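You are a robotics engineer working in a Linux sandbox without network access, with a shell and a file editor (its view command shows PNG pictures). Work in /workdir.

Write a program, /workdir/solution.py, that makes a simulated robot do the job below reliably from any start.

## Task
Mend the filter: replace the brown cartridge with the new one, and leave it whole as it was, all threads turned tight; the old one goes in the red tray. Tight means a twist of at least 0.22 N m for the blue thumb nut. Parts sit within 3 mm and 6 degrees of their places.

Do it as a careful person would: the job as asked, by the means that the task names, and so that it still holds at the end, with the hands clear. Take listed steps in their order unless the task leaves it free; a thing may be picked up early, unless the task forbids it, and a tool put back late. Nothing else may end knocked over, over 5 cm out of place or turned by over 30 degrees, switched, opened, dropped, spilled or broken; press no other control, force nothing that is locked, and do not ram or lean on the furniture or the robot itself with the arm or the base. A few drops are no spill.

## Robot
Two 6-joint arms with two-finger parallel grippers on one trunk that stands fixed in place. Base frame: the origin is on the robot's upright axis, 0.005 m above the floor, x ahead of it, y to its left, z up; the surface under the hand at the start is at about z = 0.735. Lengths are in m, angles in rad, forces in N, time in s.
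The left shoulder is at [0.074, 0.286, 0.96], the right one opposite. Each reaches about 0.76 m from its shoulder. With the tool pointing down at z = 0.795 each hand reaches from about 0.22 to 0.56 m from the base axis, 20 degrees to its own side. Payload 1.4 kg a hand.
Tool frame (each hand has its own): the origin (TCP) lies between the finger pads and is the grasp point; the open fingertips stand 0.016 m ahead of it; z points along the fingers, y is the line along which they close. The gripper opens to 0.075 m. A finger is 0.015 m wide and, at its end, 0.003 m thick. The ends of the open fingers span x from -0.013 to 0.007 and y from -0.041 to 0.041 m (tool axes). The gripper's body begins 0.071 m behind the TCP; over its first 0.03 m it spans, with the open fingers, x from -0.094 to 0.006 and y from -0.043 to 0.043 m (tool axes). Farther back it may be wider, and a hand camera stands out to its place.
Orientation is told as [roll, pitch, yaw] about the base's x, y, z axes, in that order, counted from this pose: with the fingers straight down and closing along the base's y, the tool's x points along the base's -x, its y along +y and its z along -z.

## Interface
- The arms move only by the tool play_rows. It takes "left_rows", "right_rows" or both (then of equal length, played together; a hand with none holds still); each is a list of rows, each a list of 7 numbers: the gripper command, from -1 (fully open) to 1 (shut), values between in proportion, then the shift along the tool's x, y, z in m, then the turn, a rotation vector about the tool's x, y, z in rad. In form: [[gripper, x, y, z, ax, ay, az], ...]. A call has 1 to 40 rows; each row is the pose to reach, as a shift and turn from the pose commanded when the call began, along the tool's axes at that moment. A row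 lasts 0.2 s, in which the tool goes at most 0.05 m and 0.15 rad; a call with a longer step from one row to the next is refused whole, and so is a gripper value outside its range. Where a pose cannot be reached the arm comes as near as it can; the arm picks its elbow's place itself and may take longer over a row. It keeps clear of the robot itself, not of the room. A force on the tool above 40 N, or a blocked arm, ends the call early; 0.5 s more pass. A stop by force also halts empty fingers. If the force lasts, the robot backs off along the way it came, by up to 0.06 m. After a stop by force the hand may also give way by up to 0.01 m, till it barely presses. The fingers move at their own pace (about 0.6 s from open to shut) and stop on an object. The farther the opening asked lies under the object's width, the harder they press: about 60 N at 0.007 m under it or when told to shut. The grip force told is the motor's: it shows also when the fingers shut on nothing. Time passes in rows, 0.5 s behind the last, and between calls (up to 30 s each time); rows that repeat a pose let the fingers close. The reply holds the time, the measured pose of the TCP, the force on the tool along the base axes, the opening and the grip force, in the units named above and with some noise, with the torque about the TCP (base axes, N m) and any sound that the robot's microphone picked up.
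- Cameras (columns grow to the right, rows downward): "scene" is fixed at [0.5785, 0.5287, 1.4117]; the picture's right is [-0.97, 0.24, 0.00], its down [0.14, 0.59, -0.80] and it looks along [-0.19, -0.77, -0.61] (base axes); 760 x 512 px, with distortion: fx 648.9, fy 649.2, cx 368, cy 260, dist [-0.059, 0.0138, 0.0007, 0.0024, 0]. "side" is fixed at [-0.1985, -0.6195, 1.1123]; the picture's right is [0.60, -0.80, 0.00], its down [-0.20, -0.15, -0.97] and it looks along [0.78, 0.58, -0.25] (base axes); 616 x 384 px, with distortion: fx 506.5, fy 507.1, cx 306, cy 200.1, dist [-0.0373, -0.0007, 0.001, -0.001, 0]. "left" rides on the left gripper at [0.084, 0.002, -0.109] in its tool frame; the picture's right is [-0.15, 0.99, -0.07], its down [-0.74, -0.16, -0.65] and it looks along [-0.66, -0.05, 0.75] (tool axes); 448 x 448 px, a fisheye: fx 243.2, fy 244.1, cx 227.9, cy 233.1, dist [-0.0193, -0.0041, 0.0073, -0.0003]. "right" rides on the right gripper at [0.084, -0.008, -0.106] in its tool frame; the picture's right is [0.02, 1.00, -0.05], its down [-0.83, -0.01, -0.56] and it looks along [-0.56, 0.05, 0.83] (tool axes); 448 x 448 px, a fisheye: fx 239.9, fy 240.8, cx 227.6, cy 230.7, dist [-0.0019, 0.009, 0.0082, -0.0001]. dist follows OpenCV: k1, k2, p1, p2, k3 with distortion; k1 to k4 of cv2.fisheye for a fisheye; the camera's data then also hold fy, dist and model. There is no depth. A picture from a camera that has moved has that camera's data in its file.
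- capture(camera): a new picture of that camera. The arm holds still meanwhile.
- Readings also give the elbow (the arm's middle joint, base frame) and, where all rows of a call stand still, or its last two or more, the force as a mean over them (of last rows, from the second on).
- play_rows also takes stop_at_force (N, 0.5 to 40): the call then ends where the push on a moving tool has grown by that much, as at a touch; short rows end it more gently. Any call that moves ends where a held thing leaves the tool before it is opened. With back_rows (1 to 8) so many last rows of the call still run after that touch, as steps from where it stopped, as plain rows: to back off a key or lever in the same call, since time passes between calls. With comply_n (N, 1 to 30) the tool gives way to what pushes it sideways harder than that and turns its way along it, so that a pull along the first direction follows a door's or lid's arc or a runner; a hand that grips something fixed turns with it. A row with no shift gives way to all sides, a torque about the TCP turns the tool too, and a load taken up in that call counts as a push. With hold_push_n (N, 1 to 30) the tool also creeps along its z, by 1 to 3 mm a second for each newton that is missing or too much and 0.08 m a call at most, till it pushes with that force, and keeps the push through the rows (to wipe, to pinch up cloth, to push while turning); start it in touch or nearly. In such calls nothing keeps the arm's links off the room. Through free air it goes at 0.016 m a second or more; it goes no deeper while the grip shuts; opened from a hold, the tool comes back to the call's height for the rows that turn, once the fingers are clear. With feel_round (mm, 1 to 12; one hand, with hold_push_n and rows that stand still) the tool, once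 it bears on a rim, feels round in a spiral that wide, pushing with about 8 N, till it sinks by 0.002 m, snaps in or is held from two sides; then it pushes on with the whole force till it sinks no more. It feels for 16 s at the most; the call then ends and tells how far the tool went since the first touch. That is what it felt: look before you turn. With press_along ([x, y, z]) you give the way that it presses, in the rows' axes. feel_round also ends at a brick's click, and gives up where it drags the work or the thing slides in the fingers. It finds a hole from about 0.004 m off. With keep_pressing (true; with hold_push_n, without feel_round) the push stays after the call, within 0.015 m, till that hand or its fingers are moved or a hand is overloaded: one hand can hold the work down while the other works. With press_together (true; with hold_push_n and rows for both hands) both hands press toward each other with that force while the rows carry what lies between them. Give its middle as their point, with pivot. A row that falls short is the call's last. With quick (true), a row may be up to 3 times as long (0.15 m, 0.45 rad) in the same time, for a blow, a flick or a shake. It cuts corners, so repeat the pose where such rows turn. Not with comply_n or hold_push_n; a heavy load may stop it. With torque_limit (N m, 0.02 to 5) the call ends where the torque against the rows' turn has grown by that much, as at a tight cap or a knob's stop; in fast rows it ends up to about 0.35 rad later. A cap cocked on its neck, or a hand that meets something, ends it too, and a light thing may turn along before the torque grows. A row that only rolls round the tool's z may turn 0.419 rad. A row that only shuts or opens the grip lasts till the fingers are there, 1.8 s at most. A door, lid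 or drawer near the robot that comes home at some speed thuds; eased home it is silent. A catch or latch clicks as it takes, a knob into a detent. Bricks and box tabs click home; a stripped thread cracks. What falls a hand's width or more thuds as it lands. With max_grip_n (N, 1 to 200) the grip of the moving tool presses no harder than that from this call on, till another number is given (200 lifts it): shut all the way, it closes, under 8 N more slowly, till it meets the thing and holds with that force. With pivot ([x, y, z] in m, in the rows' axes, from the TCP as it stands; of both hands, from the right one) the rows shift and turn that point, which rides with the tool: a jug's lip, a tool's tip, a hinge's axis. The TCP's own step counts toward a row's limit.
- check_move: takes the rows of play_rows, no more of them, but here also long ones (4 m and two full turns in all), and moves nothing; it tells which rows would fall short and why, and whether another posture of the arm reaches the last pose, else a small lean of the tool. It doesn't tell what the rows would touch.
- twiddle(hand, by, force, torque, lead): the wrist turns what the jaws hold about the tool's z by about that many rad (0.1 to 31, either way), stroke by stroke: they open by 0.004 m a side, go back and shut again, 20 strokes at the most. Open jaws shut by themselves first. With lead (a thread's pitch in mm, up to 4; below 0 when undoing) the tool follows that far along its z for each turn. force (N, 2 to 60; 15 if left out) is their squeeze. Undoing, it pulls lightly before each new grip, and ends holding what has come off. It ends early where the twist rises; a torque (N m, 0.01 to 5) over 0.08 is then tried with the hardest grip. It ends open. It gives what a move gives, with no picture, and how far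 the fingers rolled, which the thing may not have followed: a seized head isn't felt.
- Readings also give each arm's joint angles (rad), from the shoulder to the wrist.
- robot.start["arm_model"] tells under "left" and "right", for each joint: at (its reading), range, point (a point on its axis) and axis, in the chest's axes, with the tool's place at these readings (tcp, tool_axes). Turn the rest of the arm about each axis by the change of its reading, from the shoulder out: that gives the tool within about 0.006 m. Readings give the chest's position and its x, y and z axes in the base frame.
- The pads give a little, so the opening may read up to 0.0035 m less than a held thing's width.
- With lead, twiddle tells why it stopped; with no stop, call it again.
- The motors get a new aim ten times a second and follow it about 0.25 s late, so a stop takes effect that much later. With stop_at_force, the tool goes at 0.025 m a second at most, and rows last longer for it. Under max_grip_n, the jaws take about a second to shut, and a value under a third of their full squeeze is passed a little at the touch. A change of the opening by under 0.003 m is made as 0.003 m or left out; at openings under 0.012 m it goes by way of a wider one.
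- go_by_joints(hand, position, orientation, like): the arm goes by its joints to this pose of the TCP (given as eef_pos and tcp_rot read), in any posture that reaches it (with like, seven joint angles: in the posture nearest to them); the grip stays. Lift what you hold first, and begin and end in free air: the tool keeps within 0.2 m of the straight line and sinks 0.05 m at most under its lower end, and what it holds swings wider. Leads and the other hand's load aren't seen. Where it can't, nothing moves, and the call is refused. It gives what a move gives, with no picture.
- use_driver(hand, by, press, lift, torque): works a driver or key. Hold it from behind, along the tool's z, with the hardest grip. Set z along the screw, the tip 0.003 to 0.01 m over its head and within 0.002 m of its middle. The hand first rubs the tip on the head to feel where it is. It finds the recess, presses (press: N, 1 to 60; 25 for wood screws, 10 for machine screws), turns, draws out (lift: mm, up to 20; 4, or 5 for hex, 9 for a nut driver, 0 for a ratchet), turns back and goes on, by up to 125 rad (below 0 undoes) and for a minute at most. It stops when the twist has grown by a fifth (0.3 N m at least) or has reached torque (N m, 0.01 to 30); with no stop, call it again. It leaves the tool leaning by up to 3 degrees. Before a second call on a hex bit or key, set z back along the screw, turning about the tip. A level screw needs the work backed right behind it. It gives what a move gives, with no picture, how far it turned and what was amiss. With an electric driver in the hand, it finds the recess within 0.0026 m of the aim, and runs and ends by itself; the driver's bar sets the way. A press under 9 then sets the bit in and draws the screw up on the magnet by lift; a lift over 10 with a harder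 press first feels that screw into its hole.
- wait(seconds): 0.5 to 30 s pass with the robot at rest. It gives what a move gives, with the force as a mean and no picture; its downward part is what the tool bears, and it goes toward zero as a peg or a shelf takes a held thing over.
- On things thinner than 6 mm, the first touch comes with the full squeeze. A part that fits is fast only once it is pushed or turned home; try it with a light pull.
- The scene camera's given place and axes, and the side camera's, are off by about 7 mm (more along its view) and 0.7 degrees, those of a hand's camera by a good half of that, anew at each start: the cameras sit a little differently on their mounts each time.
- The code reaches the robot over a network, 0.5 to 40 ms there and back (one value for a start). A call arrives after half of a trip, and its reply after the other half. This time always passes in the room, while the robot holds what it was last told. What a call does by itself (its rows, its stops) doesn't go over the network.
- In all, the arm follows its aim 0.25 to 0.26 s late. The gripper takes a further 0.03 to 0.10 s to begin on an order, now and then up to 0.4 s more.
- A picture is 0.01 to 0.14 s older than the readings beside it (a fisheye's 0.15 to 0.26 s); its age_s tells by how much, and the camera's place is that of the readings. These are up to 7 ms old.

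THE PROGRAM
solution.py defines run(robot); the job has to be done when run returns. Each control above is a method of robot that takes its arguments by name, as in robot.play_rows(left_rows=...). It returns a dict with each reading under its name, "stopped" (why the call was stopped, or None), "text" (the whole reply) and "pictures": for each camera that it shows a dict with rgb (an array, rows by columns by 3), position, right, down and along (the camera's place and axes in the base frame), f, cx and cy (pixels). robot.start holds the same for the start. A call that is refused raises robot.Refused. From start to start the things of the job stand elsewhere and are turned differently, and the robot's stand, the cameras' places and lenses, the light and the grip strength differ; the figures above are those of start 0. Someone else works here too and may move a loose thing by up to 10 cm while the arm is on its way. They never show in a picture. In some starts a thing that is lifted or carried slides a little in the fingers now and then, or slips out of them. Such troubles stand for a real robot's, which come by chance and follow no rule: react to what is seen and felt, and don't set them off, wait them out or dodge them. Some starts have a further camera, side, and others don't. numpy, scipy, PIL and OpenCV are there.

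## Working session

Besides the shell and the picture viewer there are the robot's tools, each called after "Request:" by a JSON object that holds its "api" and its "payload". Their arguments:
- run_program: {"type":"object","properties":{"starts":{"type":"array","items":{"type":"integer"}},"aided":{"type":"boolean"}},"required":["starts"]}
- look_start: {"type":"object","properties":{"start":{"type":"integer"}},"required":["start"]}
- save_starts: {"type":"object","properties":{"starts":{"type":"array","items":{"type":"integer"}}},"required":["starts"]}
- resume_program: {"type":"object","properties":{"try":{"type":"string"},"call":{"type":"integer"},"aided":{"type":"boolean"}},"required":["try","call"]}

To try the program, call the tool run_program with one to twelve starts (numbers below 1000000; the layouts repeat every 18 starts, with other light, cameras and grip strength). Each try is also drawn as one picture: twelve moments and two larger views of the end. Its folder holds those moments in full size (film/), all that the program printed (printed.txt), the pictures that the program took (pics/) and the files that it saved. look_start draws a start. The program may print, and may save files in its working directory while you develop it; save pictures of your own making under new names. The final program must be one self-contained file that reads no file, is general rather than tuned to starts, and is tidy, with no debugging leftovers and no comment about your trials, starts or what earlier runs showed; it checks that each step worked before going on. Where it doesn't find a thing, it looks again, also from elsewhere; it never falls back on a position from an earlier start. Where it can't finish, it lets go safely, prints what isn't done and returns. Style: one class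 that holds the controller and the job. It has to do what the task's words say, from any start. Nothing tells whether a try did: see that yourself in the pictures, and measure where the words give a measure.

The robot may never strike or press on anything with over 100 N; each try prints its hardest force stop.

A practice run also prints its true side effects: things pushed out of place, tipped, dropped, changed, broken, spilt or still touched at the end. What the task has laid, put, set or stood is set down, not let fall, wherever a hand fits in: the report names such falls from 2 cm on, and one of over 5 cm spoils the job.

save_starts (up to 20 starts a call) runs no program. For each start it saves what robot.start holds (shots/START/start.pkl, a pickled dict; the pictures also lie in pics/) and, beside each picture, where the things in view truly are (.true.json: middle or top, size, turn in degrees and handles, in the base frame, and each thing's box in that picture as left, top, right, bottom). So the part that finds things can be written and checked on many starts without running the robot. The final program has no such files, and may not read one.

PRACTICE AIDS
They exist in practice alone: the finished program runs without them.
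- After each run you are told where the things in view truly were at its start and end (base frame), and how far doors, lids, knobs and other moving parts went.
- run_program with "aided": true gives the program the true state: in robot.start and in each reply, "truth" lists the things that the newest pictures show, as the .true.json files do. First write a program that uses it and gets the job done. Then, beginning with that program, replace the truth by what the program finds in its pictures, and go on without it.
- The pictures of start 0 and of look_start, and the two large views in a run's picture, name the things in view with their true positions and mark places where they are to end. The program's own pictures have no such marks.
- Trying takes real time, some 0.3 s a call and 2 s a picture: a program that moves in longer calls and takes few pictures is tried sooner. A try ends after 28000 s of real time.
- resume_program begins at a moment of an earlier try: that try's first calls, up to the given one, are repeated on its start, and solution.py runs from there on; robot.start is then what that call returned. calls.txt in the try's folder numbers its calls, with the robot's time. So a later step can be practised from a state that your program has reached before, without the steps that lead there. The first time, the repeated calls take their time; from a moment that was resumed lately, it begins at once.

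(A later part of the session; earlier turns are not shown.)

View /workdir/pics/a.png

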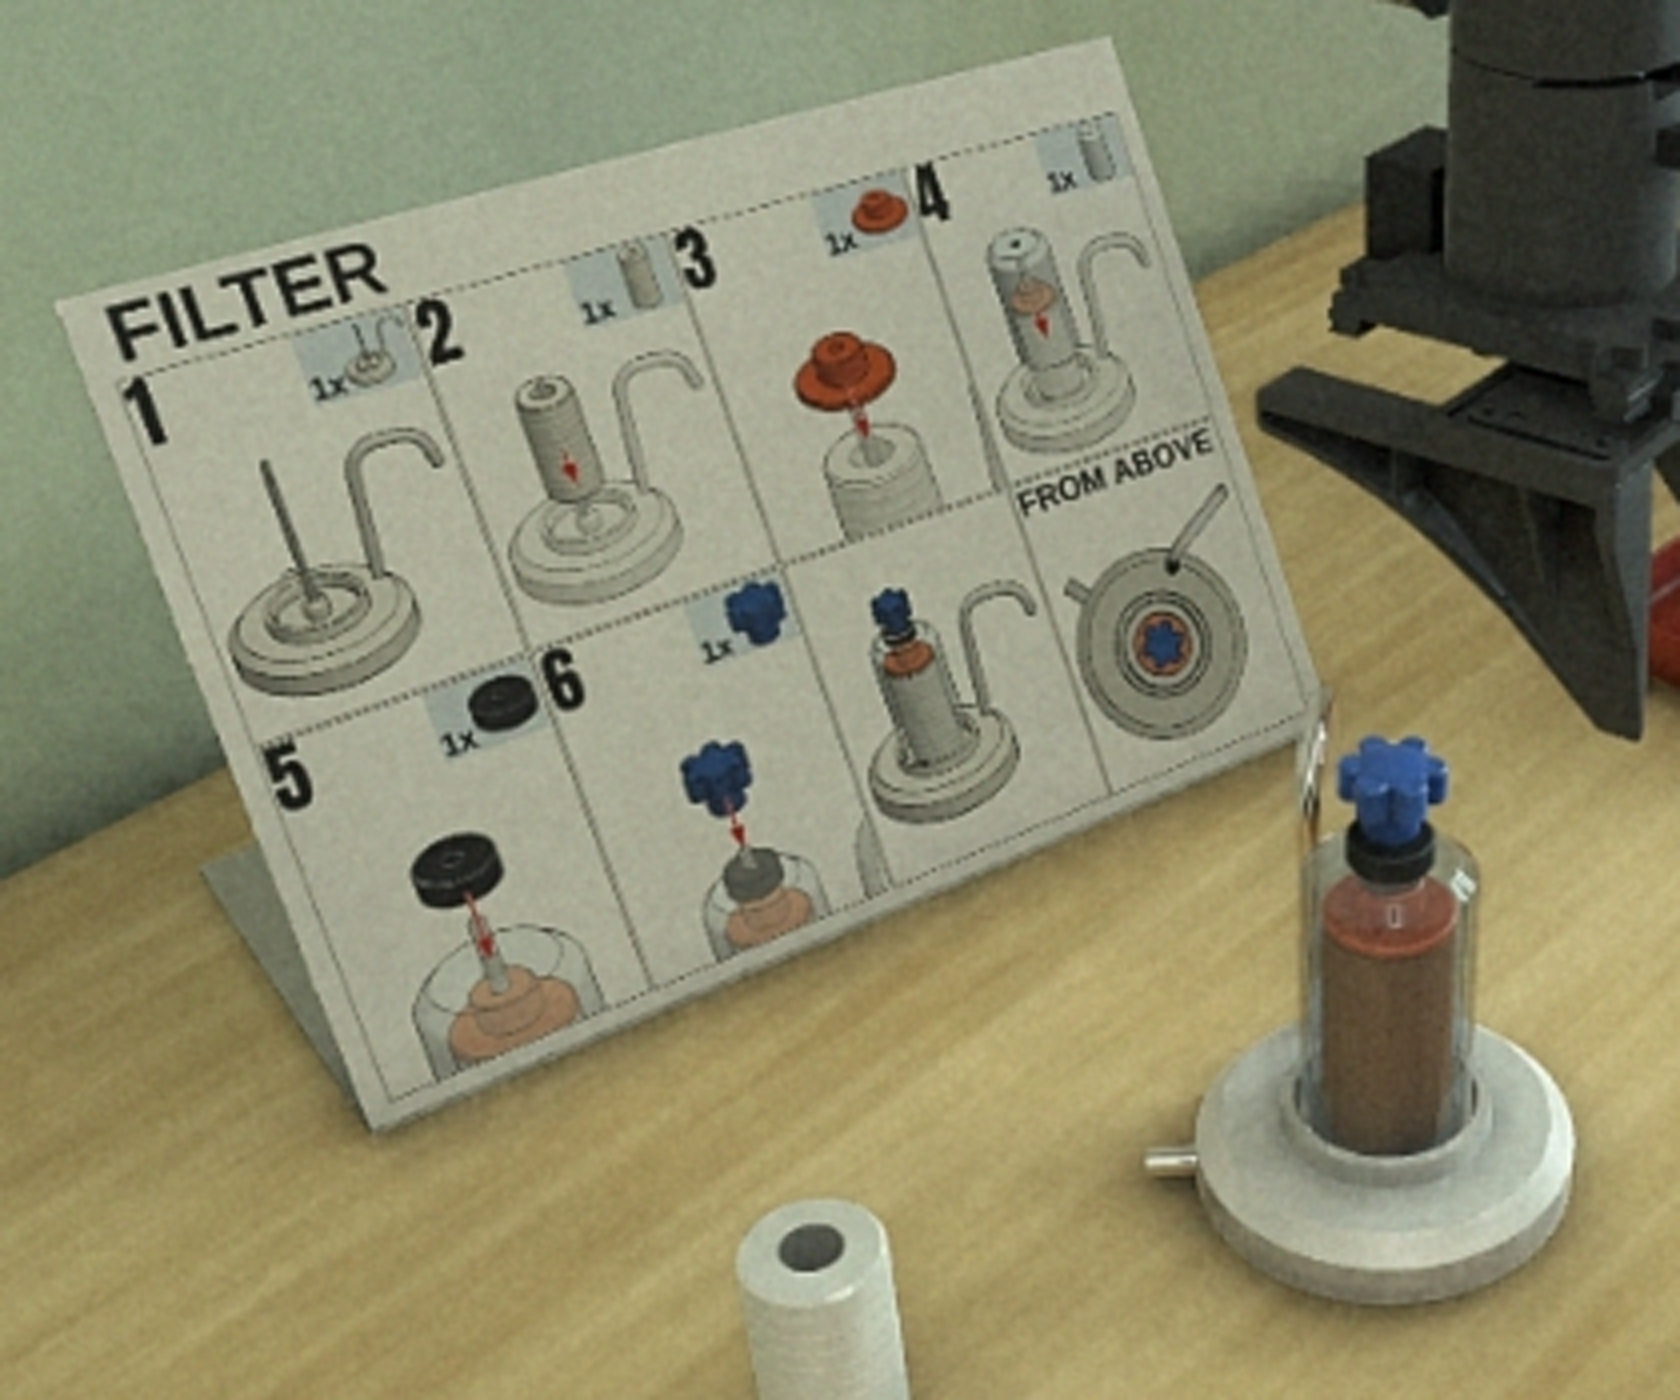

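View /workdir/pics/b.png

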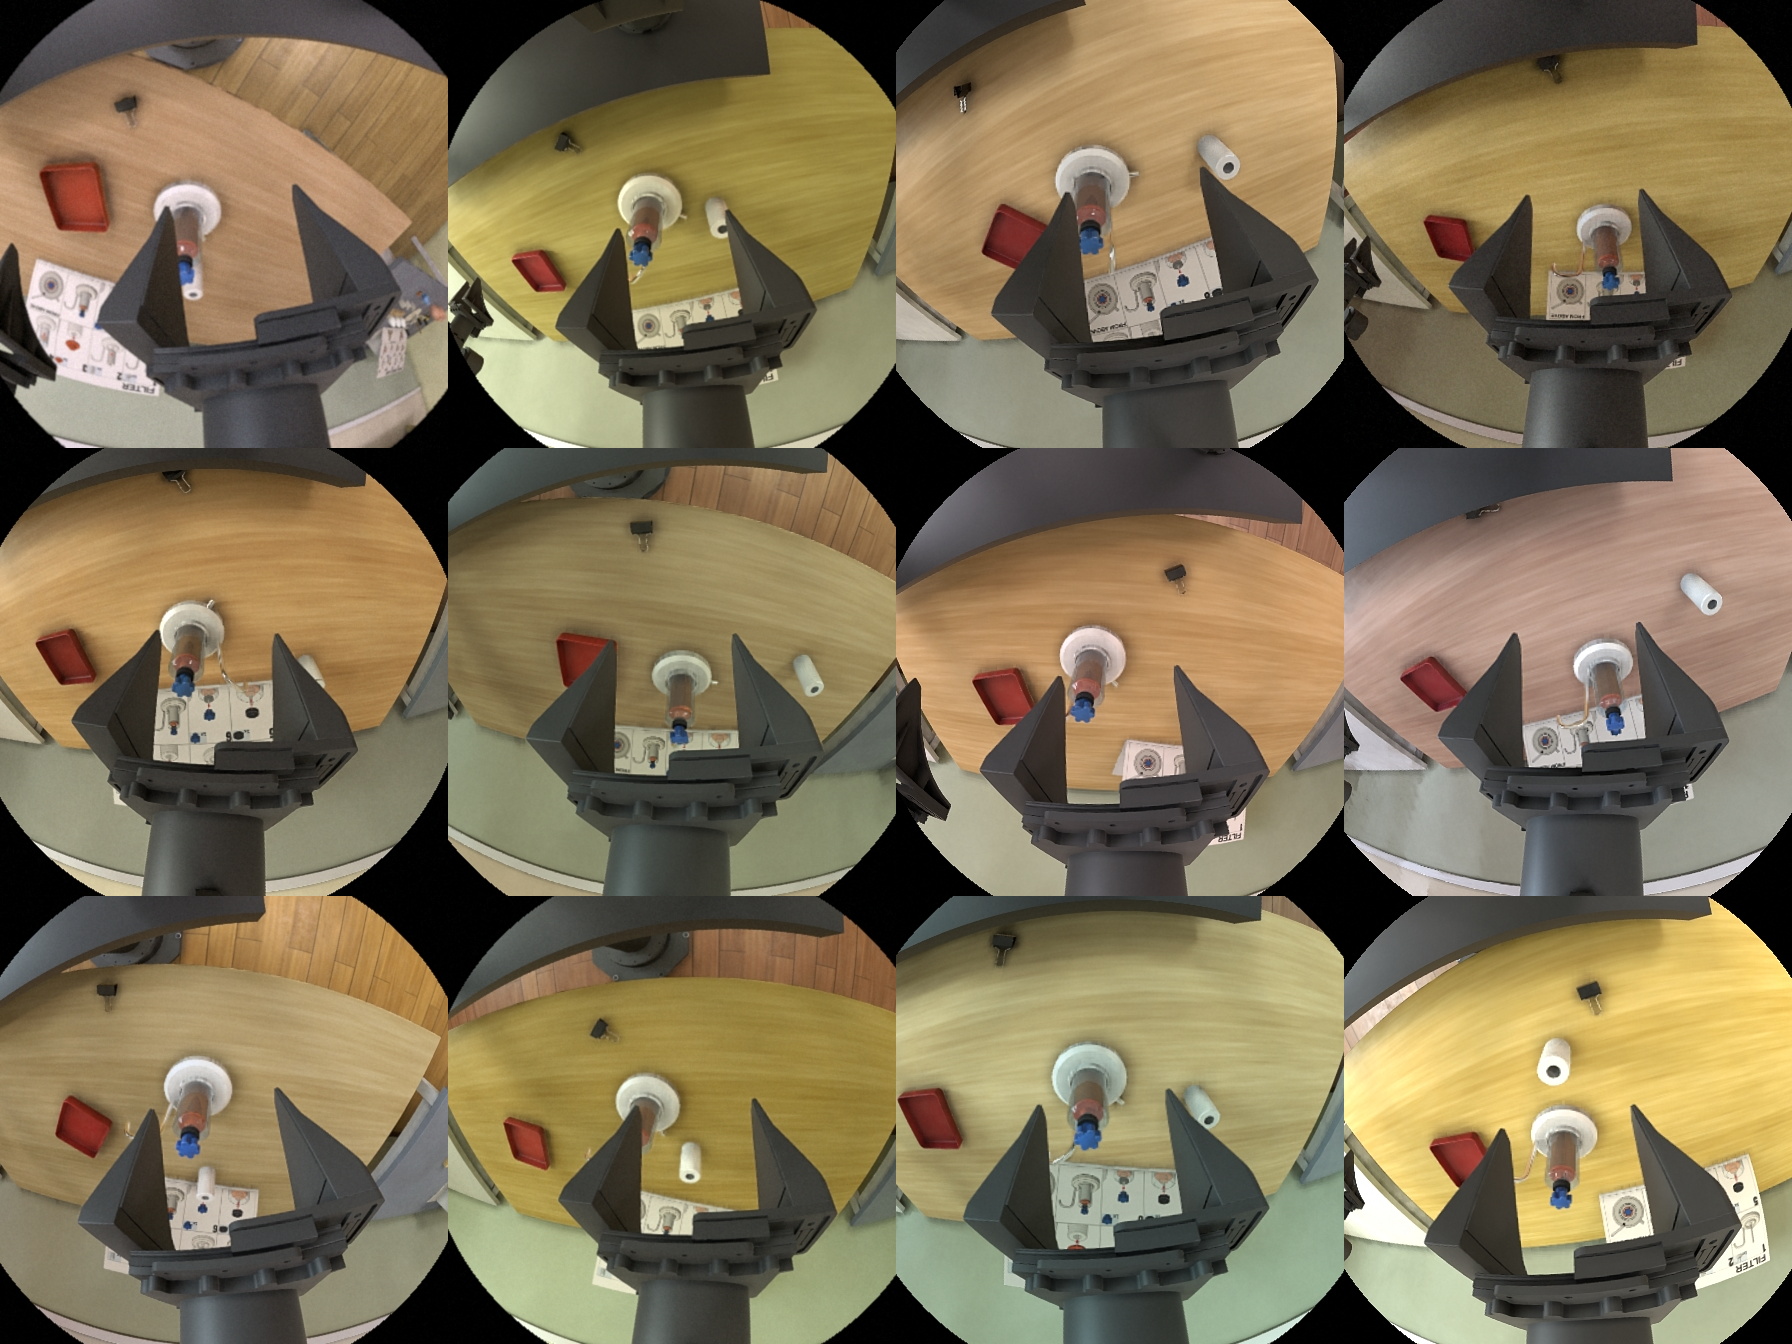

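Request:
{"api": "save_starts", "payload": {"starts": [18,19,20,21,22,23,24,25,26,27,28,29,30,31,32,33,34,35,36,37]}}

```text
shots/18: start.pkl, pics/000_scene.true.json, pics/000_right.true.json, pics/000_left.true.json, pics/000_side.true.json
shots/19: start.pkl, pics/000_scene.true.json, pics/000_right.true.json, pics/000_left.true.json, pics/000_side.true.json
shots/20: start.pkl, pics/000_scene.true.json, pics/000_right.true.json, pics/000_left.true.json, pics/000_side.true.json
shots/21: start.pkl, pics/000_scene.true.json, pics/000_right.true.json, pics/000_left.true.json, pics/000_side.true.json
shots/22: start.pkl, pics/000_scene.true.json, pics/000_right.true.json, pics/000_left.true.json, pics/000_side.true.json
shots/23: start.pkl, pics/000_scene.true.json, pics/000_right.true.json, pics/000_left.true.json, pics/000_side.true.json
shots/24: start.pkl, pics/000_scene.true.json, pics/000_right.true.json, pics/000_left.true.json, pics/000_side.true.json
shots/25: start.pkl, pics/000_scene.true.json, pics/000_right.true.json, pics/000_left.true.json, pics/000_side.true.json
shots/26: start.pkl, pics/000_scene.true.json, pics/000_right.true.json, pics/000_left.true.json, pics/000_side.true.json
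shots/27: start.pkl, pics/000_scene.true.json, pics/000_right.true.json, pics/000_left.true.json, pics/000_side.true.json
shots/28: start.pkl, pics/000_scene.true.json, pics/000_right.true.json, pics/000_left.true.json, pics/000_side.true.json
shots/29: start.pkl, pics/000_scene.true.json, pics/000_right.true.json, pics/000_left.true.json, pics/000_side.true.json
shots/30: start.pkl, pics/000_scene.true.json, pics/000_right.true.json, pics/000_left.true.json, pics/000_side.true.json
shots/31: start.pkl, pics/000_scene.true.json, pics/000_right.true.json, pics/000_left.true.json, pics/000_side.true.json
shots/32: start.pkl, pics/000_scene.true.json, pics/000_right.true.json, pics/000_left.true.json, pics/000_side.true.json
shots/33: start.pkl, pics/000_scene.true.json, pics/000_right.true.json, pics/000_left.true.json, pics/000_side.true.json
shots/34: start.pkl, pics/000_scene.true.json, pics/000_right.true.json, pics/000_left.true.json, pics/000_side.true.json
shots/35: start.pkl, pics/000_scene.true.json, pics/000_right.true.json, pics/000_left.true.json, pics/000_side.true.json
shots/36: start.pkl, pics/000_scene.true.json, pics/000_right.true.json, pics/000_left.true.json, pics/000_side.true.json
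shots/37: start.pkl, pics/000_scene.true.json, pics/000_right.true.json, pics/000_left.true.json, pics/000_side.true.json
```

```bash
cd /workdir && mkdir -p dev && cat > dev/base.py <<'EOF'
import pickle, time
import numpy as np, cv2
from scipy.spatial.transform import Rotation as Rot
np.set_printoptions(precision=4, suppress=True, linewidth=160)
DOWN = np.diag([-1., 1., -1.])
def rv(v): return Rot.from_rotvec(v).as_matrix()
def lg(R): return Rot.from_matrix(R).as_rotvec()
def ori(yaw, lean=0.): return rv([0,0,yaw]) @ rv([0,-lean,0]) @ DOWN
class B:
    def __init__(s, robot):
        s.r = robot; s.last = robot.start; s.log = [('start', {}, robot.start)]
        s.grip = {'left': -1., 'right': -1.}
        s.truth = {}
        s.upd(robot.start)
    def upd(s, rep):
        t = rep.get('truth')
        if t:
            for x in (t['things'] if isinstance(t, dict) else t): s.truth[x['name']] = x
    def call(s, name, **kw):
        t = time.time()
        rep = getattr(s.r, name)(**kw)
        s.log.append((name, kw, rep))
        if 'left_eef_pos' in rep: s.last = rep
        s.upd(rep)
        s.dt = time.time() - t
        return rep
    def pose(s, h):
        return np.array(s.last[h+'_eef_pos']), Rot.from_euler('xyz', s.last[h+'_tcp_rot']).as_matrix() @ DOWN
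    def step(s, h, dp, dr=(0,0,0), v=0.03, w=0.12, hold=0, **kw):
        p, R = s.pose(h)
        d = R.T @ np.array(dp, float); a = R.T @ np.array(dr, float)
        n = int(max(1, np.ceil(np.linalg.norm(d)/v), np.ceil(np.linalg.norm(a)/w)))
        rows = [[s.grip[h], *(d*k/n), *(a*k/n)] for k in range(1, n+1)]
        rows += [rows[-1]]*hold
        return s.call('play_rows', **{h+'_rows': [[float(x) for x in r] for r in rows]}, **kw)
    def move(s, h, P, Q, it=1, **kw):
        for i in range(it):
            p, R = s.pose(h)
            rep = s.step(h, P-p, lg(Q@R.T), **kw)
            p, R = s.pose(h)
            print(' move', h, 'err mm', (p-P)*1000, 'deg', np.degrees(lg(R@Q.T)), 'F', rep[h+'_force'], rep['stopped'], 't', rep['time_s'], 'real %.2f' % s.dt, list(rep.get('pictures', {})))
        return rep
    def cap(s, c):
        return s.call('capture', camera=c)['pictures'][c]
    def save(s):
        pickle.dump(s.log, open('log.pkl', 'wb'))
EOF
cat dev/base.py > solution.py; cat >> solution.py <<'EOF'
def run(robot):
    b = B(robot)
    try:
        print(type(robot.start['truth']), [m for m in dir(robot) if not m.startswith('_')])
        n = np.array(b.truth['blue thumb nut']['centre'])
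        h = 'left'
        az = np.arctan2(n[1]-0.3, n[0]-0.06)
        rep = b.move(h, n+[0,0,0.08], ori(az), it=4); print(rep['text']); print(rep.keys())
        rep = b.call('capture', camera=h); print(rep['text'], rep.keys(), b.dt)
        b.cap('scene')
        for dz, yaw, lean in [(0.045,0,0),(0.045,0.8,0),(0.045,1.5,0),(0.045,-0.8,0),(0.045,-1.5,0),(0.045,0,0.4),(0.045,0,0.8)]:
            b.move(h, n+[0,0,dz], ori(az+yaw, lean), it=3)
            b.cap(h)
        b.cap('scene')
        P = n+[0,0,0.06]
        b.move(h, P, ori(az), it=2)
        for ax in range(3):
            for sg in (1,-1):
                for k in range(8):
                    d = np.zeros(3); d[ax] = 0.001*sg
                    rep = b.step(h, d)
                    print(ax, sg, (b.pose(h)[0]-P)*1000, rep[h+'_tcp_rot'], rep[h+'_force'], rep[h+'_joint angles'])
        for g in (-0.5,0,0.5,1):
            b.grip[h] = g
            rep = b.step(h, (0,0,0)); print(g, rep[h+'_gripper_width'], rep[h+'_finger_force'])
            b.cap(h)
        print(b.call('check_move', left_rows=[[1,-0.3,0,0,0,0,0]]))
    finally:
        b.save()
EOF
python3 -c "
import json,glob
for s in [0,18,36,1,19,37,5,23,14,32,17,35]:
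    T={}
    fs=glob.glob(f'shots/{s}/pics/*.true.json')
    for f in fs:
        for t in json.load(open(f))['things']: T[t['name']]=t
    print(s,len(fs),[(T[n]['centre'],T[n]['yaw']) for n in ['white filter base','blue thumb nut','new cartridge','red tray'] if n in T])
"
```

```text
0 4 [([0.466, -0.036, 0.813], -116.0), ([0.459, -0.021, 0.893], -18.0), ([0.63, -0.037, 0.778], 57.0), ([0.389, -0.24, 0.749], 79.0)]
18 4 [([0.466, -0.036, 0.813], -116.0), ([0.459, -0.021, 0.893], -18.0), ([0.63, -0.037, 0.778], 57.0), ([0.389, -0.24, 0.749], 79.0)]
36 4 [([0.466, -0.036, 0.813], -116.0), ([0.459, -0.021, 0.893], -18.0), ([0.63, -0.037, 0.778], 57.0), ([0.389, -0.24, 0.749], 79.0)]
1 4 [([0.384, 0.216, 0.815], -77.0), ([0.369, 0.224, 0.895], 134.0), ([0.407, 0.353, 0.78], -118.0), ([0.502, -0.17, 0.752], -93.0)]
19 4 [([0.384, 0.216, 0.815], -77.0), ([0.369, 0.224, 0.895], 134.0), ([0.407, 0.353, 0.78], -118.0), ([0.502, -0.17, 0.752], -93.0)]
37 4 [([0.384, 0.216, 0.815], -77.0), ([0.369, 0.224, 0.895], 134.0), ([0.407, 0.353, 0.78], -118.0), ([0.502, -0.17, 0.752], -93.0)]
5 4 [([0.571, 0.256, 0.815], -57.0), ([0.555, 0.258, 0.896], -116.0), ([0.526, 0.53, 0.78], 145.0), ([0.518, 0.052, 0.751], 75.0)]
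23 4 [([0.571, 0.256, 0.815], -57.0), ([0.555, 0.258, 0.896], -116.0), ([0.526, 0.53, 0.78], 145.0), ([0.518, 0.052, 0.751], 75.0)]
14 4 [([0.476, -0.073, 0.81], -108.0), ([0.467, -0.059, 0.889], -108.0), ([0.644, -0.12, 0.775], 65.0), ([0.333, -0.501, 0.746], -142.0)]
32 4 [([0.476, -0.073, 0.81], -108.0), ([0.467, -0.059, 0.889], -108.0), ([0.644, -0.12, 0.775], 65.0), ([0.333, -0.501, 0.746], -142.0)]
17 4 [([0.433, 0.431, 0.811], -129.0), ([0.43, 0.447, 0.891], 2.0), ([0.45, 0.591, 0.776], 88.0)]
35 4 [([0.433, 0.431, 0.811], -129.0), ([0.43, 0.447, 0.891], 2.0), ([0.45, 0.591, 0.776], 88.0), ([0.436, 0.209, 0.748], -103.0)]
```

Request:
{"api": "run_program", "payload": {"starts": [1], "aided": true}}

```text
start 1: the program ran to its end; ended at 72 s after 94 calls; force stops 0; side effects: none; picture: runs/003_start1/film.png
truly, at the start (base frame, m): white filter base middle [0.384, 0.216, 0.815], turned -77.0 degrees; new cartridge middle [0.407, 0.353, 0.78], turned -118.0 degrees; orange pressure plate middle [0.369, 0.224, 0.857], turned -77.0 degrees; clear flask middle [0.369, 0.224, 0.818], turned -77.0 degrees; black sealing washer middle [0.369, 0.224, 0.877], turned -77.0 degrees; blue thumb nut middle [0.369, 0.224, 0.895], turned 134.0 degrees; brown cartridge middle [0.369, 0.224, 0.806], turned -77.0 degrees; scrap top [0.502, -0.17, 0.742], turned -93.0 degrees; red tray middle [0.502, -0.17, 0.752], turned -93.0 degrees; binder clip middle [0.21, 0.104, 0.746], turned -48.0 degrees
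truly, at the end (base frame, m): white filter base middle [0.384, 0.216, 0.815], turned -77.0 degrees; new cartridge middle [0.407, 0.353, 0.78], turned -118.0 degrees; orange pressure plate middle [0.369, 0.224, 0.857], turned -77.0 degrees; clear flask middle [0.369, 0.224, 0.818], turned -77.0 degrees; black sealing washer middle [0.369, 0.224, 0.877], turned -77.0 degrees; blue thumb nut middle [0.369, 0.224, 0.895], turned 134.0 degrees; brown cartridge middle [0.369, 0.224, 0.806], turned -77.0 degrees; scrap top [0.502, -0.17, 0.742], turned -93.0 degrees; red tray middle [0.502, -0.17, 0.752], turned -93.0 degrees; binder clip middle [0.21, 0.104, 0.746], turned -48.0 degrees
.2] [-0.002, 0.01, -0.243] [0.8, 0.5, -0.1] [0.239, 0.363, 0.0, 1.485, 1.304, 1.569, -0.003]
2 -1 [ 1.7 -0.4  2.1] [-0.002, 0.007, -0.242] [1.1, 0.4, 0.1] [0.239, 0.363, 0.0, 1.485, 1.3, 1.569, -0.003]
2 -1 [ 2.9 -0.7  1.8] [-0.002, 0.003, -0.243] [1.6, -0.1, 0.8] [0.239, 0.363, 0.0, 1.487, 1.295, 1.569, -0.002]
2 -1 [ 3.4 -1.1  1.2] [-0.002, 0.002, -0.243] [1.3, 0.9, 0.5] [0.241, 0.363, 0.0, 1.489, 1.29, 1.569, -0.002]
2 -1 [ 2.7 -1.1  0.3] [-0.002, 0.003, -0.243] [0.8, 0.4, -0.2] [0.241, 0.363, 0.0, 1.492, 1.29, 1.569, -0.002]
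2 -1 [ 3.2 -0.9 -0.3] [-0.002, 0.002, -0.243] [1.1, -0.5, 0.4] [0.241, 0.363, 0.0, 1.494, 1.285, 1.569, -0.002]
-0.5 0.0561 0.1
0 0.038 0.1
0.5 0.0189 0.1
1 0.0 41.9
{'stopped': None, 'text': 'left hand would fall short: row 1 (row 1: joint 4 at its end (1 is at the shoulder); short by 0.207 m and 0.0 rad; no clear posture reaches the last pose from here)', 'left hand would fall short': 'row 1 (row 1: joint 4 at its end (1 is at the shoulder); short by 0.207 m and 0.0 rad; no clear posture reaches the last pose from here)', 'truth': [{'name': 'white filter base', 'centre': [0.384, 0.216, 0.815], 'size': [0.15, 0.153, 0.155], 'yaw': -77.0, 'tilt': 0, 'foot_top_z': [0.738, 0.893]}, {'name': 'new cartridge', 'centre': [0.407, 0.353, 0.78], 'size': [0.043, 0.041, 0.085], 'yaw': -118.0, 'tilt': 0, 'foot_top_z': [0.738, 0.823]}, {'name': 'orange pressure plate', 'centre': [0.369, 0.224, 0.857], 'size': [0.043, 0.041, 0.016], 'yaw': -77.0, 'tilt': 0, 'foot_top_z': [0.849, 0.865]}, {'name': 'clear flask', 'centre': [0.369, 0.224, 0.818], 'size': [0.057, 0.056, 0.108], 'yaw': -77.0, 'tilt': 0, 'foot_top_z': [0.764, 0.872]}, {'name': 'black sealing washer', 'centre': [0.369, 0.224, 0.877], 'size': [0.028, 0.027, 0.01], 'yaw': -77.0, 'tilt': 0, 'foot_top_z': [0.872, 0.882]}, {'name': 'blue thumb nut', 'centre': [0.369, 0.224, 0.895], 'size': [0.034, 0.03, 0.026], 'yaw': 134.0, 'tilt': 0, 'foot_top_z': [0.882, 0.908]}, {'name': 'brown cartridge', 'centre': [0.369, 0.224, 0.806], 'size': [0.043, 0.041, 0.085], 'yaw': -77.0, 'tilt': 0, 'foot_top_z': [0.764, 0.849]}, {'name': 'scrap', 'top': [0.502, -0.17, 0.742], 'size': [0.124, 0.144], 'yaw': -93.0}, {'name': 'red tray', 'centre': [0.502, -0.17, 0.752], 'size': [0.13, 0.15, 0.028], 'yaw': -93.0, 'tilt': 0, 'foot_top_z': [0.738, 0.766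]}, {'name': 'binder clip', 'centre': [0.21, 0.104, 0.746], 'size': [0.032, 0.053, 0.017], 'yaw': -48.0, 'tilt': 0, 'foot_top_z': [0.738, 0.755]}], 'pictures': {}}
```

```bash
cd /workdir; ls runs/003_start1 runs/003_start1/pics; cut -c1-260 runs/003_start1/printed.txt | head -130
```

```text
runs/003_start1:
calls.txt
film
film.png
log.pkl
pics
printed.txt
solution.py

runs/003_start1/pics:
000_left.json
000_left.png
000_right.json
000_right.png
000_scene.json
000_scene.png
000_side.json
000_side.png
005_left.json
005_left.png
006_scene.json
006_scene.png
010_left.json
010_left.png
015_left.json
015_left.png
019_left.json
019_left.png
024_left.json
024_left.png
028_left.json
028_left.png
033_left.json
033_left.png
037_left.json
037_left.png
038_scene.json
038_scene.png
097_left.json
097_left.png
099_left.json
099_left.png
102_left.json
102_left.png
104_left.json
104_left.png
<class 'list'> ['Refused', 'start']
 move left err mm [-2.8  1.9  1.5] deg [ 0.0847 -0.1381  0.6973] F [-3.2, 0.4, -0.7] None t 1.6 real 0.98 []
 move left err mm [ 1.2 -0.5 -0.6] deg [ 0.0275  0.1112 -0.1623] F [-2.4, 0.9, -0.7] None t 2.3 real 0.48 []
 move left err mm [ 1.   0.2 -0.2] deg [ 0.0551  0.2225 -0.1623] F [0.0, 0.5, -1.1] None t 3.0 real 0.44 []
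 move left err mm [ 1.7 -0.3 -0.6] deg [-0.1112  0.0275 -0.1623] F [1.0, -0.9, 0.2] None t 3.8 real 0.44 []
time_s: 3.8
left_eef_pos: [0.3707, 0.2237, 0.9744]
left_tcp_rot: [-0.002, 0.0, -0.244]
left_force: [1.0, -0.9, 0.2]
left_moment: [0.04, -0.01, 0.01]
left_gripper_width: 0.075
left_finger_force: 0.0
left_joint angles: [0.241, 0.354, 0.0, 1.429, 1.358, 1.569, -0.003]
left_elbow: [0.168, 0.273, 1.2079]
right_eef_pos: [0.3958, -0.2973, 0.8844]
right_tcp_rot: [0.007, 0.002, 0.01]
right_force: [0.2, 0.0, 0.1]
right_moment: [0.02, 0.01, 0.02]
right_gripper_width: 0.075
right_finger_force: 0.0
right_joint angles: [0.005, 0.466, 0.0, 1.632, 1.045, 1.564, -0.005]
right_elbow: [0.199, -0.299, 1.1962]
left joints allow a turn about the tool's z of: [2.094, -2.094]
chest position: [0.0001, 0.0, 0.9599]
chest axes: [[1.0, 0.0, 0.0], [0.0, 1.0, 0.0], [0.0, 0.0, 1.0]]
dict_keys(['stopped', 'text', 'time_s', 'left_eef_pos', 'left_tcp_rot', 'left_force', 'left_moment', 'left_gripper_width', 'left_finger_force', 'left_joint angles', 'left_elbow', 'right_eef_pos', 'right_tcp_rot', 'right_force', 'right_moment', 'right_gripper_w
taken dict_keys(['stopped', 'text', 'taken', 'truth', 'pictures']) 0.5816853046417236
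 move left err mm [-0.4 -0.2  0.1] deg [ 0.0275  0.1112 -0.1623] F [2.4, 0.1, 0.7] None t 4.8 real 0.65 []
 move left err mm [-0.4 -0.2 -0. ] deg [ 0.0275  0.1112 -0.1623] F [1.0, -0.4, 0.2] None t 5.6 real 0.42 []
 move left err mm [ 0.   0.3 -1.6] deg [-0.0274 -0.1113  0.0096] F [2.4, -0.4, 0.6] None t 6.3 real 0.43 []
 move left err mm [-0.1 -2.1 -0.6] deg [-0.0602  0.0975 -0.6206] F [2.0, 0.0, 1.2] None t 8.3 real 1.21 []
 move left err mm [0.7 0.1 0.1] deg [-0.158   0.036   0.2962] F [2.8, -0.2, 0.8] None t 9.0 real 0.46 []
 move left err mm [-0.7 -1.  -0.1] deg [0.0363 0.1579 0.0668] F [-0.3, 0.3, -1.4] None t 9.8 real 0.74 []
 move left err mm [-0.5 -0.3  0.5] deg [ 0.0914 -0.0897 -0.0477] F [2.5, -0.5, 1.0] None t 11.5 real 1.11 []
 move left err mm [-0.5 -0.1  0.3] deg [ 0.0914 -0.0897 -0.0477] F [-0.5, 0.0, -0.1] None t 12.2 real 0.49 []
 move left err mm [-0.2  1.3  0.7] deg [-0.2532 -0.0395  0.3536] F [2.1, -0.1, 0.1] None t 13.1 real 0.54 []
 move left err mm [ 1.2  1.6 -1.4] deg [0.2556 0.0184 0.6969] F [-1.0, 1.3, 0.5] None t 17.6 real 2.83 []
 move left err mm [ 0.3  0.  -0.3] deg [ 0.1568 -0.0408  0.1241] F [2.2, -0.7, 0.3] None t 18.4 real 0.77 []
 move left err mm [ 0.5  0.4 -0.4] deg [ 0.0991  0.0576 -0.3342] F [1.9, -0.2, 1.3] None t 19.1 real 0.45 []
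 move left err mm [0.3 0.3 1.2] deg [-0.2823  0.0487 -0.0477] F [0.2, 0.5, 0.8] None t 20.9 real 1.17 []
 move left err mm [-0.6 -0.9  0.3] deg [ 0.      0.     -0.3342] F [2.0, 0.3, -1.2] None t 21.6 real 0.43 []
 move left err mm [-0.3 -0.5  0.3] deg [-0.0194 -0.1129  0.0669] F [1.4, -1.3, 0.1] None t 22.4 real 0.44 []
 move left err mm [-1.3 -1.5 -0.2] deg [-0.0973  0.2611 -0.8591] F [1.8, -0.3, 0.4] None t 25.5 real 2.01 []
 move left err mm [-0.1  0.1 -0.1] deg [ 0.1025 -0.025   0.2834] F [2.9, -1.3, 0.6] None t 26.2 real 0.77 []
 move left err mm [-0.2  1.   0.2] deg [-0.0405 -0.1671  0.4107] F [-0.3, -1.0, 0.6] None t 27.0 real 0.46 []
 move left err mm [1.3 0.  1.3] deg [-0.0136 -0.0557  0.2388] F [2.2, -1.1, 1.0] None t 28.3 real 0.93 []
 move left err mm [-0.4  0.2 -0.9] deg [0.0136 0.0557 0.2388] F [2.0, -1.8, 1.4] None t 29.1 real 0.52 []
 move left err mm [-0.3  0.4 -0.9] deg [ 0.2712 -0.0674  0.0108] F [0.3, 0.1, 0.6] None t 29.8 real 0.49 []
 move left err mm [-1.3  0.5  2.4] deg [-0.3198 -0.3333 -0.5069] F [-3.7, 0.2, -1.7] None t 32.0 real 1.33 []
 move left err mm [-0.3  0.1  0.8] deg [-0.1798 -0.2507 -0.048 ] F [-1.4, 0.7, -0.5] None t 32.7 real 0.47 []
0 1 [ 0.   0.3 -0.1] [-0.002, -0.001, -0.243] [-1.6, -0.2, -0.6] [0.239, 0.347, 0.0, 1.515, 1.278, 1.569, -0.003]
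0 1 [ 0.1  0.3 -0.1] [-0.002, -0.003, -0.243] [-1.6, 0.4, -2.0] [0.239, 0.347, 0.0, 1.515, 1.278, 1.569, -0.003]
0 1 [ 2.7 -0.3 -0. ] [-0.002, -0.005, -0.243] [-2.7, 1.0, -0.9] [0.239, 0.354, 0.0, 1.504, 1.278, 1.569, -0.003]
0 1 [ 4.5 -0.7 -0.5] [-0.002, -0.005, -0.243] [-2.6, 0.8, -0.8] [0.239, 0.36, 0.0, 1.497, 1.278, 1.569, -0.003]
0 1 [ 5.  -1.  -0.7] [-0.002, -0.005, -0.243] [-3.0, 0.5, 0.0] [0.239, 0.363, 0.0, 1.496, 1.278, 1.569, -0.003]
0 1 [ 6.4 -1.3 -0.9] [-0.002, -0.007, -0.242] [-2.2, 0.8, -0.4] [0.239, 0.368, 0.0, 1.489, 1.278, 1.569, -0.003]
0 1 [ 7.3 -1.3 -0.8] [-0.002, -0.007, -0.242] [-2.5, -0.3, -0.5] [0.239, 0.372, 0.0, 1.485, 1.278, 1.569, -0.003]
0 1 [ 8.  -1.3 -0.3] [-0.002, -0.007, -0.242] [-2.1, 0.8, -1.2] [0.239, 0.375, 0.0, 1.478, 1.281, 1.569, -0.003]
0 -1 [ 8.  -1.4 -0.2] [-0.002, -0.007, -0.242] [-1.0, 0.6, -0.5] [0.239, 0.375, 0.0, 1.478, 1.281, 1.569, -0.003]
0 -1 [ 7.7 -1.2 -0.1] [-0.002, -0.007, -0.242] [-0.9, 0.0, 0.1] [0.237, 0.374, 0.0, 1.478, 1.283, 1.569, -0.003]
0 -1 [ 7.6 -1.4 -0.3] [-0.002, -0.007, -0.242] [0.4, -0.2, -0.2] [0.239, 0.374, 0.0, 1.48, 1.281, 1.569, -0.003]
0 -1 [ 7.2 -1.5 -0.6] [-0.002, -0.005, -0.242] [0.2, -0.8, 0.7] [0.239, 0.374, 0.0, 1.48, 1.283, 1.569, -0.003]
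0 -1 [ 4.4 -0.9 -3.2] [-0.002, 0.007, -0.243] [1.6, 0.2, 0.7] [0.239, 0.374, 0.0, 1.492, 1.283, 1.569, -0.003]
0 -1 [ 3.1 -0.6 -3.4] [-0.002, 0.007, -0.243] [2.5, -0.5, -0.4] [0.239, 0.37, 0.0, 1.499, 1.279, 1.569, -0.003]
0 -1 [ 2.2 -0.4 -2.8] [-0.002, 0.005, -0.242] [1.2, -0.5, 0.7] [0.239, 0.365, 0.0, 1.503, 1.279, 1.569, -0.003]
0 -1 [ 1.8 -0.7 -3.1] [-0.002, 0.007, -0.243] [2.2, 0.4, 0.6] [0.241, 0.365, 0.0, 1.504, 1.279, 1.569, -0.002]
1 1 [ 1.8  0.  -3.3] [-0.002, 0.007, -0.243] [2.4, -0.4, 0.1] [0.239, 0.365, 0.0, 1.506, 1.278, 1.569, -0.003]
1 1 [ 1.7  0.4 -3.6] [-0.002, 0.009, -0.239] [-0.3, -0.2, -0.9] [0.237, 0.365, 0.0, 1.506, 1.279, 1.569, -0.003]
1 1 [ 2.1  0.8 -3.6] [-0.002, 0.009, -0.239] [2.1, -0.5, 0.6] [0.236, 0.365, 0.0, 1.506, 1.278, 1.569, -0.003]
1 1 [ 2.1  1.2 -3.4] [-0.002, 0.009, -0.239] [1.0, -1.5, 0.2] [0.236, 0.365, 0.0, 1.506, 1.278, 1.569, -0.003]
1 1 [ 2.5  2.3 -3.3] [-0.002, 0.009, -0.237] [1.9, -0.9, -0.6] [0.232, 0.365, 0.0, 1.508, 1.278, 1.569, -0.005]
1 1 [ 2.5  2.3 -3.3] [-0.002, 0.009, -0.237] [1.6, -0.5, 0.3] [0.232, 0.365, 0.0, 1.508, 1.278, 1.569, -0.005]
1 1 [ 2.4  4.4 -3.8] [-0.002, 0.009, -0.236] [0.9, -0.2, 0.0] [0.227, 0.363, 0.0, 1.51, 1.278, 1.569, -0.01]
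1 1 [ 2.4  4.5 -3.8] [-0.002, 0.009, -0.236] [1.8, -1.0, -0.6] [0.225, 0.363, 0.0, 1.51, 1.278, 1.569, -0.01]
1 -1 [ 2.4  4.5 -3.8] [-0.002, 0.009, -0.236] [2.0, -0.3, 0.5] [0.225, 0.363, 0.0, 1.51, 1.278, 1.569, -0.01]
1 -1 [ 2.3  4.1 -3.9] [-0.002, 0.009, -0.237] [1.7, -1.1, 1.2] [0.227, 0.363, 0.0, 1.51, 1.278, 1.569, -0.01]
1 -1 [ 1.8  3.5 -3.9] [-0.002, 0.008, -0.239] [1.7, -0.9, -0.3] [0.229, 0.363, 0.0, 1.51, 1.278, 1.569, -0.009]
1 -1 [ 1.8  3.5 -3.9] [-0.002, 0.01, -0.239] [0.3, 0.8, -0.4] [0.229, 0.363, 0.0, 1.51, 1.278, 1.569, -0.009]
1 -1 [ 1.6  2.9 -3.7] [-0.002, 0.01, -0.241] [0.5, -0.4, 0.8] [0.232, 0.363, 0.0, 1.51, 1.279, 1.569, -0.009]
1 -1 [ 1.5  2.5 -3.7] [-0.002, 0.01, -0.241] [2.0, -0.1, 0.2] [0.232, 0.363, 0.0, 1.51, 1.279, 1.569, -0.009]
1 -1 [ 1.3  1.1 -3.7] [-0.002, 0.01, -0.243] [0.7, 0.7, -0.3] [0.236, 0.363, 0.0, 1.51, 1.279, 1.569, -0.005]
1 -1 [ 0.7 -0.2 -3.7] [-0.002, 0.01, -0.243] [-2.1, 0.4, -1.6] [0.241, 0.363, 0.0, 1.51, 1.279, 1.569, -0.002]
2 1 [ 0.7 -0.2 -3.6] [-0.002, 0.01, -0.243] [0.5, 0.8, -0.6] [0.241, 0.363, 0.0, 1.51, 1.279, 1.569, -0.003]
2 1 [ 0.7  0.  -2.7] [-0.002, 0.012, -0.243] [-1.1, 0.8, -1.0] [0.241, 0.363, 0.0, 1.506, 1.285, 1.569, -0.003]
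2 1 [ 0.7 -0.1 -2. ] [-0.002, 0.012, -0.243] [-0.3, 0.3, -0.9] [0.239, 0.363, 0.0, 1.503, 1.286, 1.569, -0.003]
2 1 [ 0.7  0.  -1.5] [-0.002, 0.012, -0.243] [-1.5, 1.4, -0.6] [0.239, 0.363, 0.0, 1.501, 1.288, 1.569, -0.003]
2 1 [ 0.4 -0.1 -0.1] [-0.002, 0.012, -0.243] [0.3, 0.1, -0.1] [0.239, 0.363, 0.0, 1.496, 1.295, 1.569, -0.003]
2 1 [ 0.4 -0.1 -0.2] [-0.002, 0.012, -0.243] [-0.7, 0.1, -0.7] [0.239, 0.363, 0.0, 1.496, 1.295, 1.569, -0.003]
2 1 [0.4 0.  1.4] [-0.002, 0.014, -0.242] [-1.0, 0.4, -0.9] [0.239, 0.363, 0.0, 1.491, 1.302, 1.569, -0.003]
2 1 [0.5 0.2 2.7] [-0.002, 0.014, -0.242] [-0.1, 0.2, -0.7] [0.239, 0.363, 0.0, 1.485, 1.307, 1.569, -0.003]
2 -1 [0.7 0.2 2.6] [-0.002, 0.012, -0.243] [0.2, 0.4, -0.4] [0.239, 0.363, 0.0, 1.485, 1.306, 1.569, -0.003]
2 -1 [0.8 0.1 2.5] [-0.002, 0.012, -0.243] [0.4, 0.4, -0.8] [0.239, 0.363, 0.0, 1.485, 1.306, 1.569, -0.003]
2 -1 [ 1.  -0.1  2.2] [-0.002, 0.01, -0.243] [0.8, 0.5, -0.1] [0.239, 0.363, 0.0, 1.485, 1.304, 1.569, -0.003]
2 -1 [ 1.7 -0.4  2.1] [-0.002, 0.007, -0.242] [1.1, 0.4, 0.1] [0.239, 0.363, 0.0, 1.485, 1.3, 1.569, -0.003]
2 -1 [ 2.9 -0.7  1.8] [-0.002, 0.003, -0.243] [1.6, -0.1, 0.8] [0.239, 0.363, 0.0, 1.487, 1.295, 1.569, -0.002]
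2 -1 [ 3.4 -1.1  1.2] [-0.002, 0.002, -0.243] [1.3, 0.9, 0.5] [0.241, 0.363, 0.0, 1.489, 1.29, 1.569, -0.002]
2 -1 [ 2.7 -1.1  0.3] [-0.002, 0.003, -0.243] [0.8, 0.4, -0.2] [0.241, 0.363, 0.0, 1.492, 1.29, 1.569, -0.002]
2 -1 [ 3.2 -0.9 -0.3] [-0.002, 0.002, -0.243] [1.1, -0.5, 0.4] [0.241, 0.363, 0.0, 1.494, 1.285, 1.569, -0.002]
-0.5 0.0561 0.1
0 0.038 0.1
0.5 0.0189 0.1
1 0.0 41.9
{'stopped': None, 'text': 'left hand would fall short: row 1 (row 1: joint 4 at its end (1 is at the shoulder); short by 0.207 m and 0.0 rad; no clear posture reaches the last pose from here)', 'left hand would fall short': 'row 1 (row 1: joint 4 at its end (1
```

```bash
cd /workdir && cat > dev/mont.py <<'EOF'
import sys, cv2, numpy as np, os
# mont.py out cols scale crop(x0,y0,x1,y1 or -) files...
out, cols, sc, crop = sys.argv[1], int(sys.argv[2]), float(sys.argv[3]), sys.argv[4]
ims=[]
for f in sys.argv[5:]:
    a=cv2.imread(f)
    if crop!='-':
        x0,y0,x1,y1=map(int,crop.split(',')); a=a[y0:y1,x0:x1]
    a=cv2.resize(a,None,fx=sc,fy=sc,interpolation=cv2.INTER_CUBIC if sc>1 else cv2.INTER_AREA)
    cv2.putText(a,os.path.basename(f)[:-4],(3,14),0,0.5,(0,255,255),1)
    ims.append(a)
H=max(a.shape[0] for a in ims); W=max(a.shape[1] for a in ims)
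ims=[np.pad(a,((0,H-a.shape[0]),(0,W-a.shape[1]),(0,0))) for a in ims]
while len(ims)%cols: ims.append(ims[0]*0)
cv2.imwrite(out,np.vstack([np.hstack(ims[i:i+cols]) for i in range(0,len(ims),cols)]))
EOF
cd runs/003_start1/pics; python3 /workdir/dev/mont.py /workdir/pics/a.png 4 1 - 0{05,10,15,19,24,28,33,37,97,99}_left.png 10*_left.png; python3 /workdir/dev/mont.py /workdir/pics/b.png 2 3 80,80,380,380 010_left.png 033_left.png
```

```text
(no output)
```

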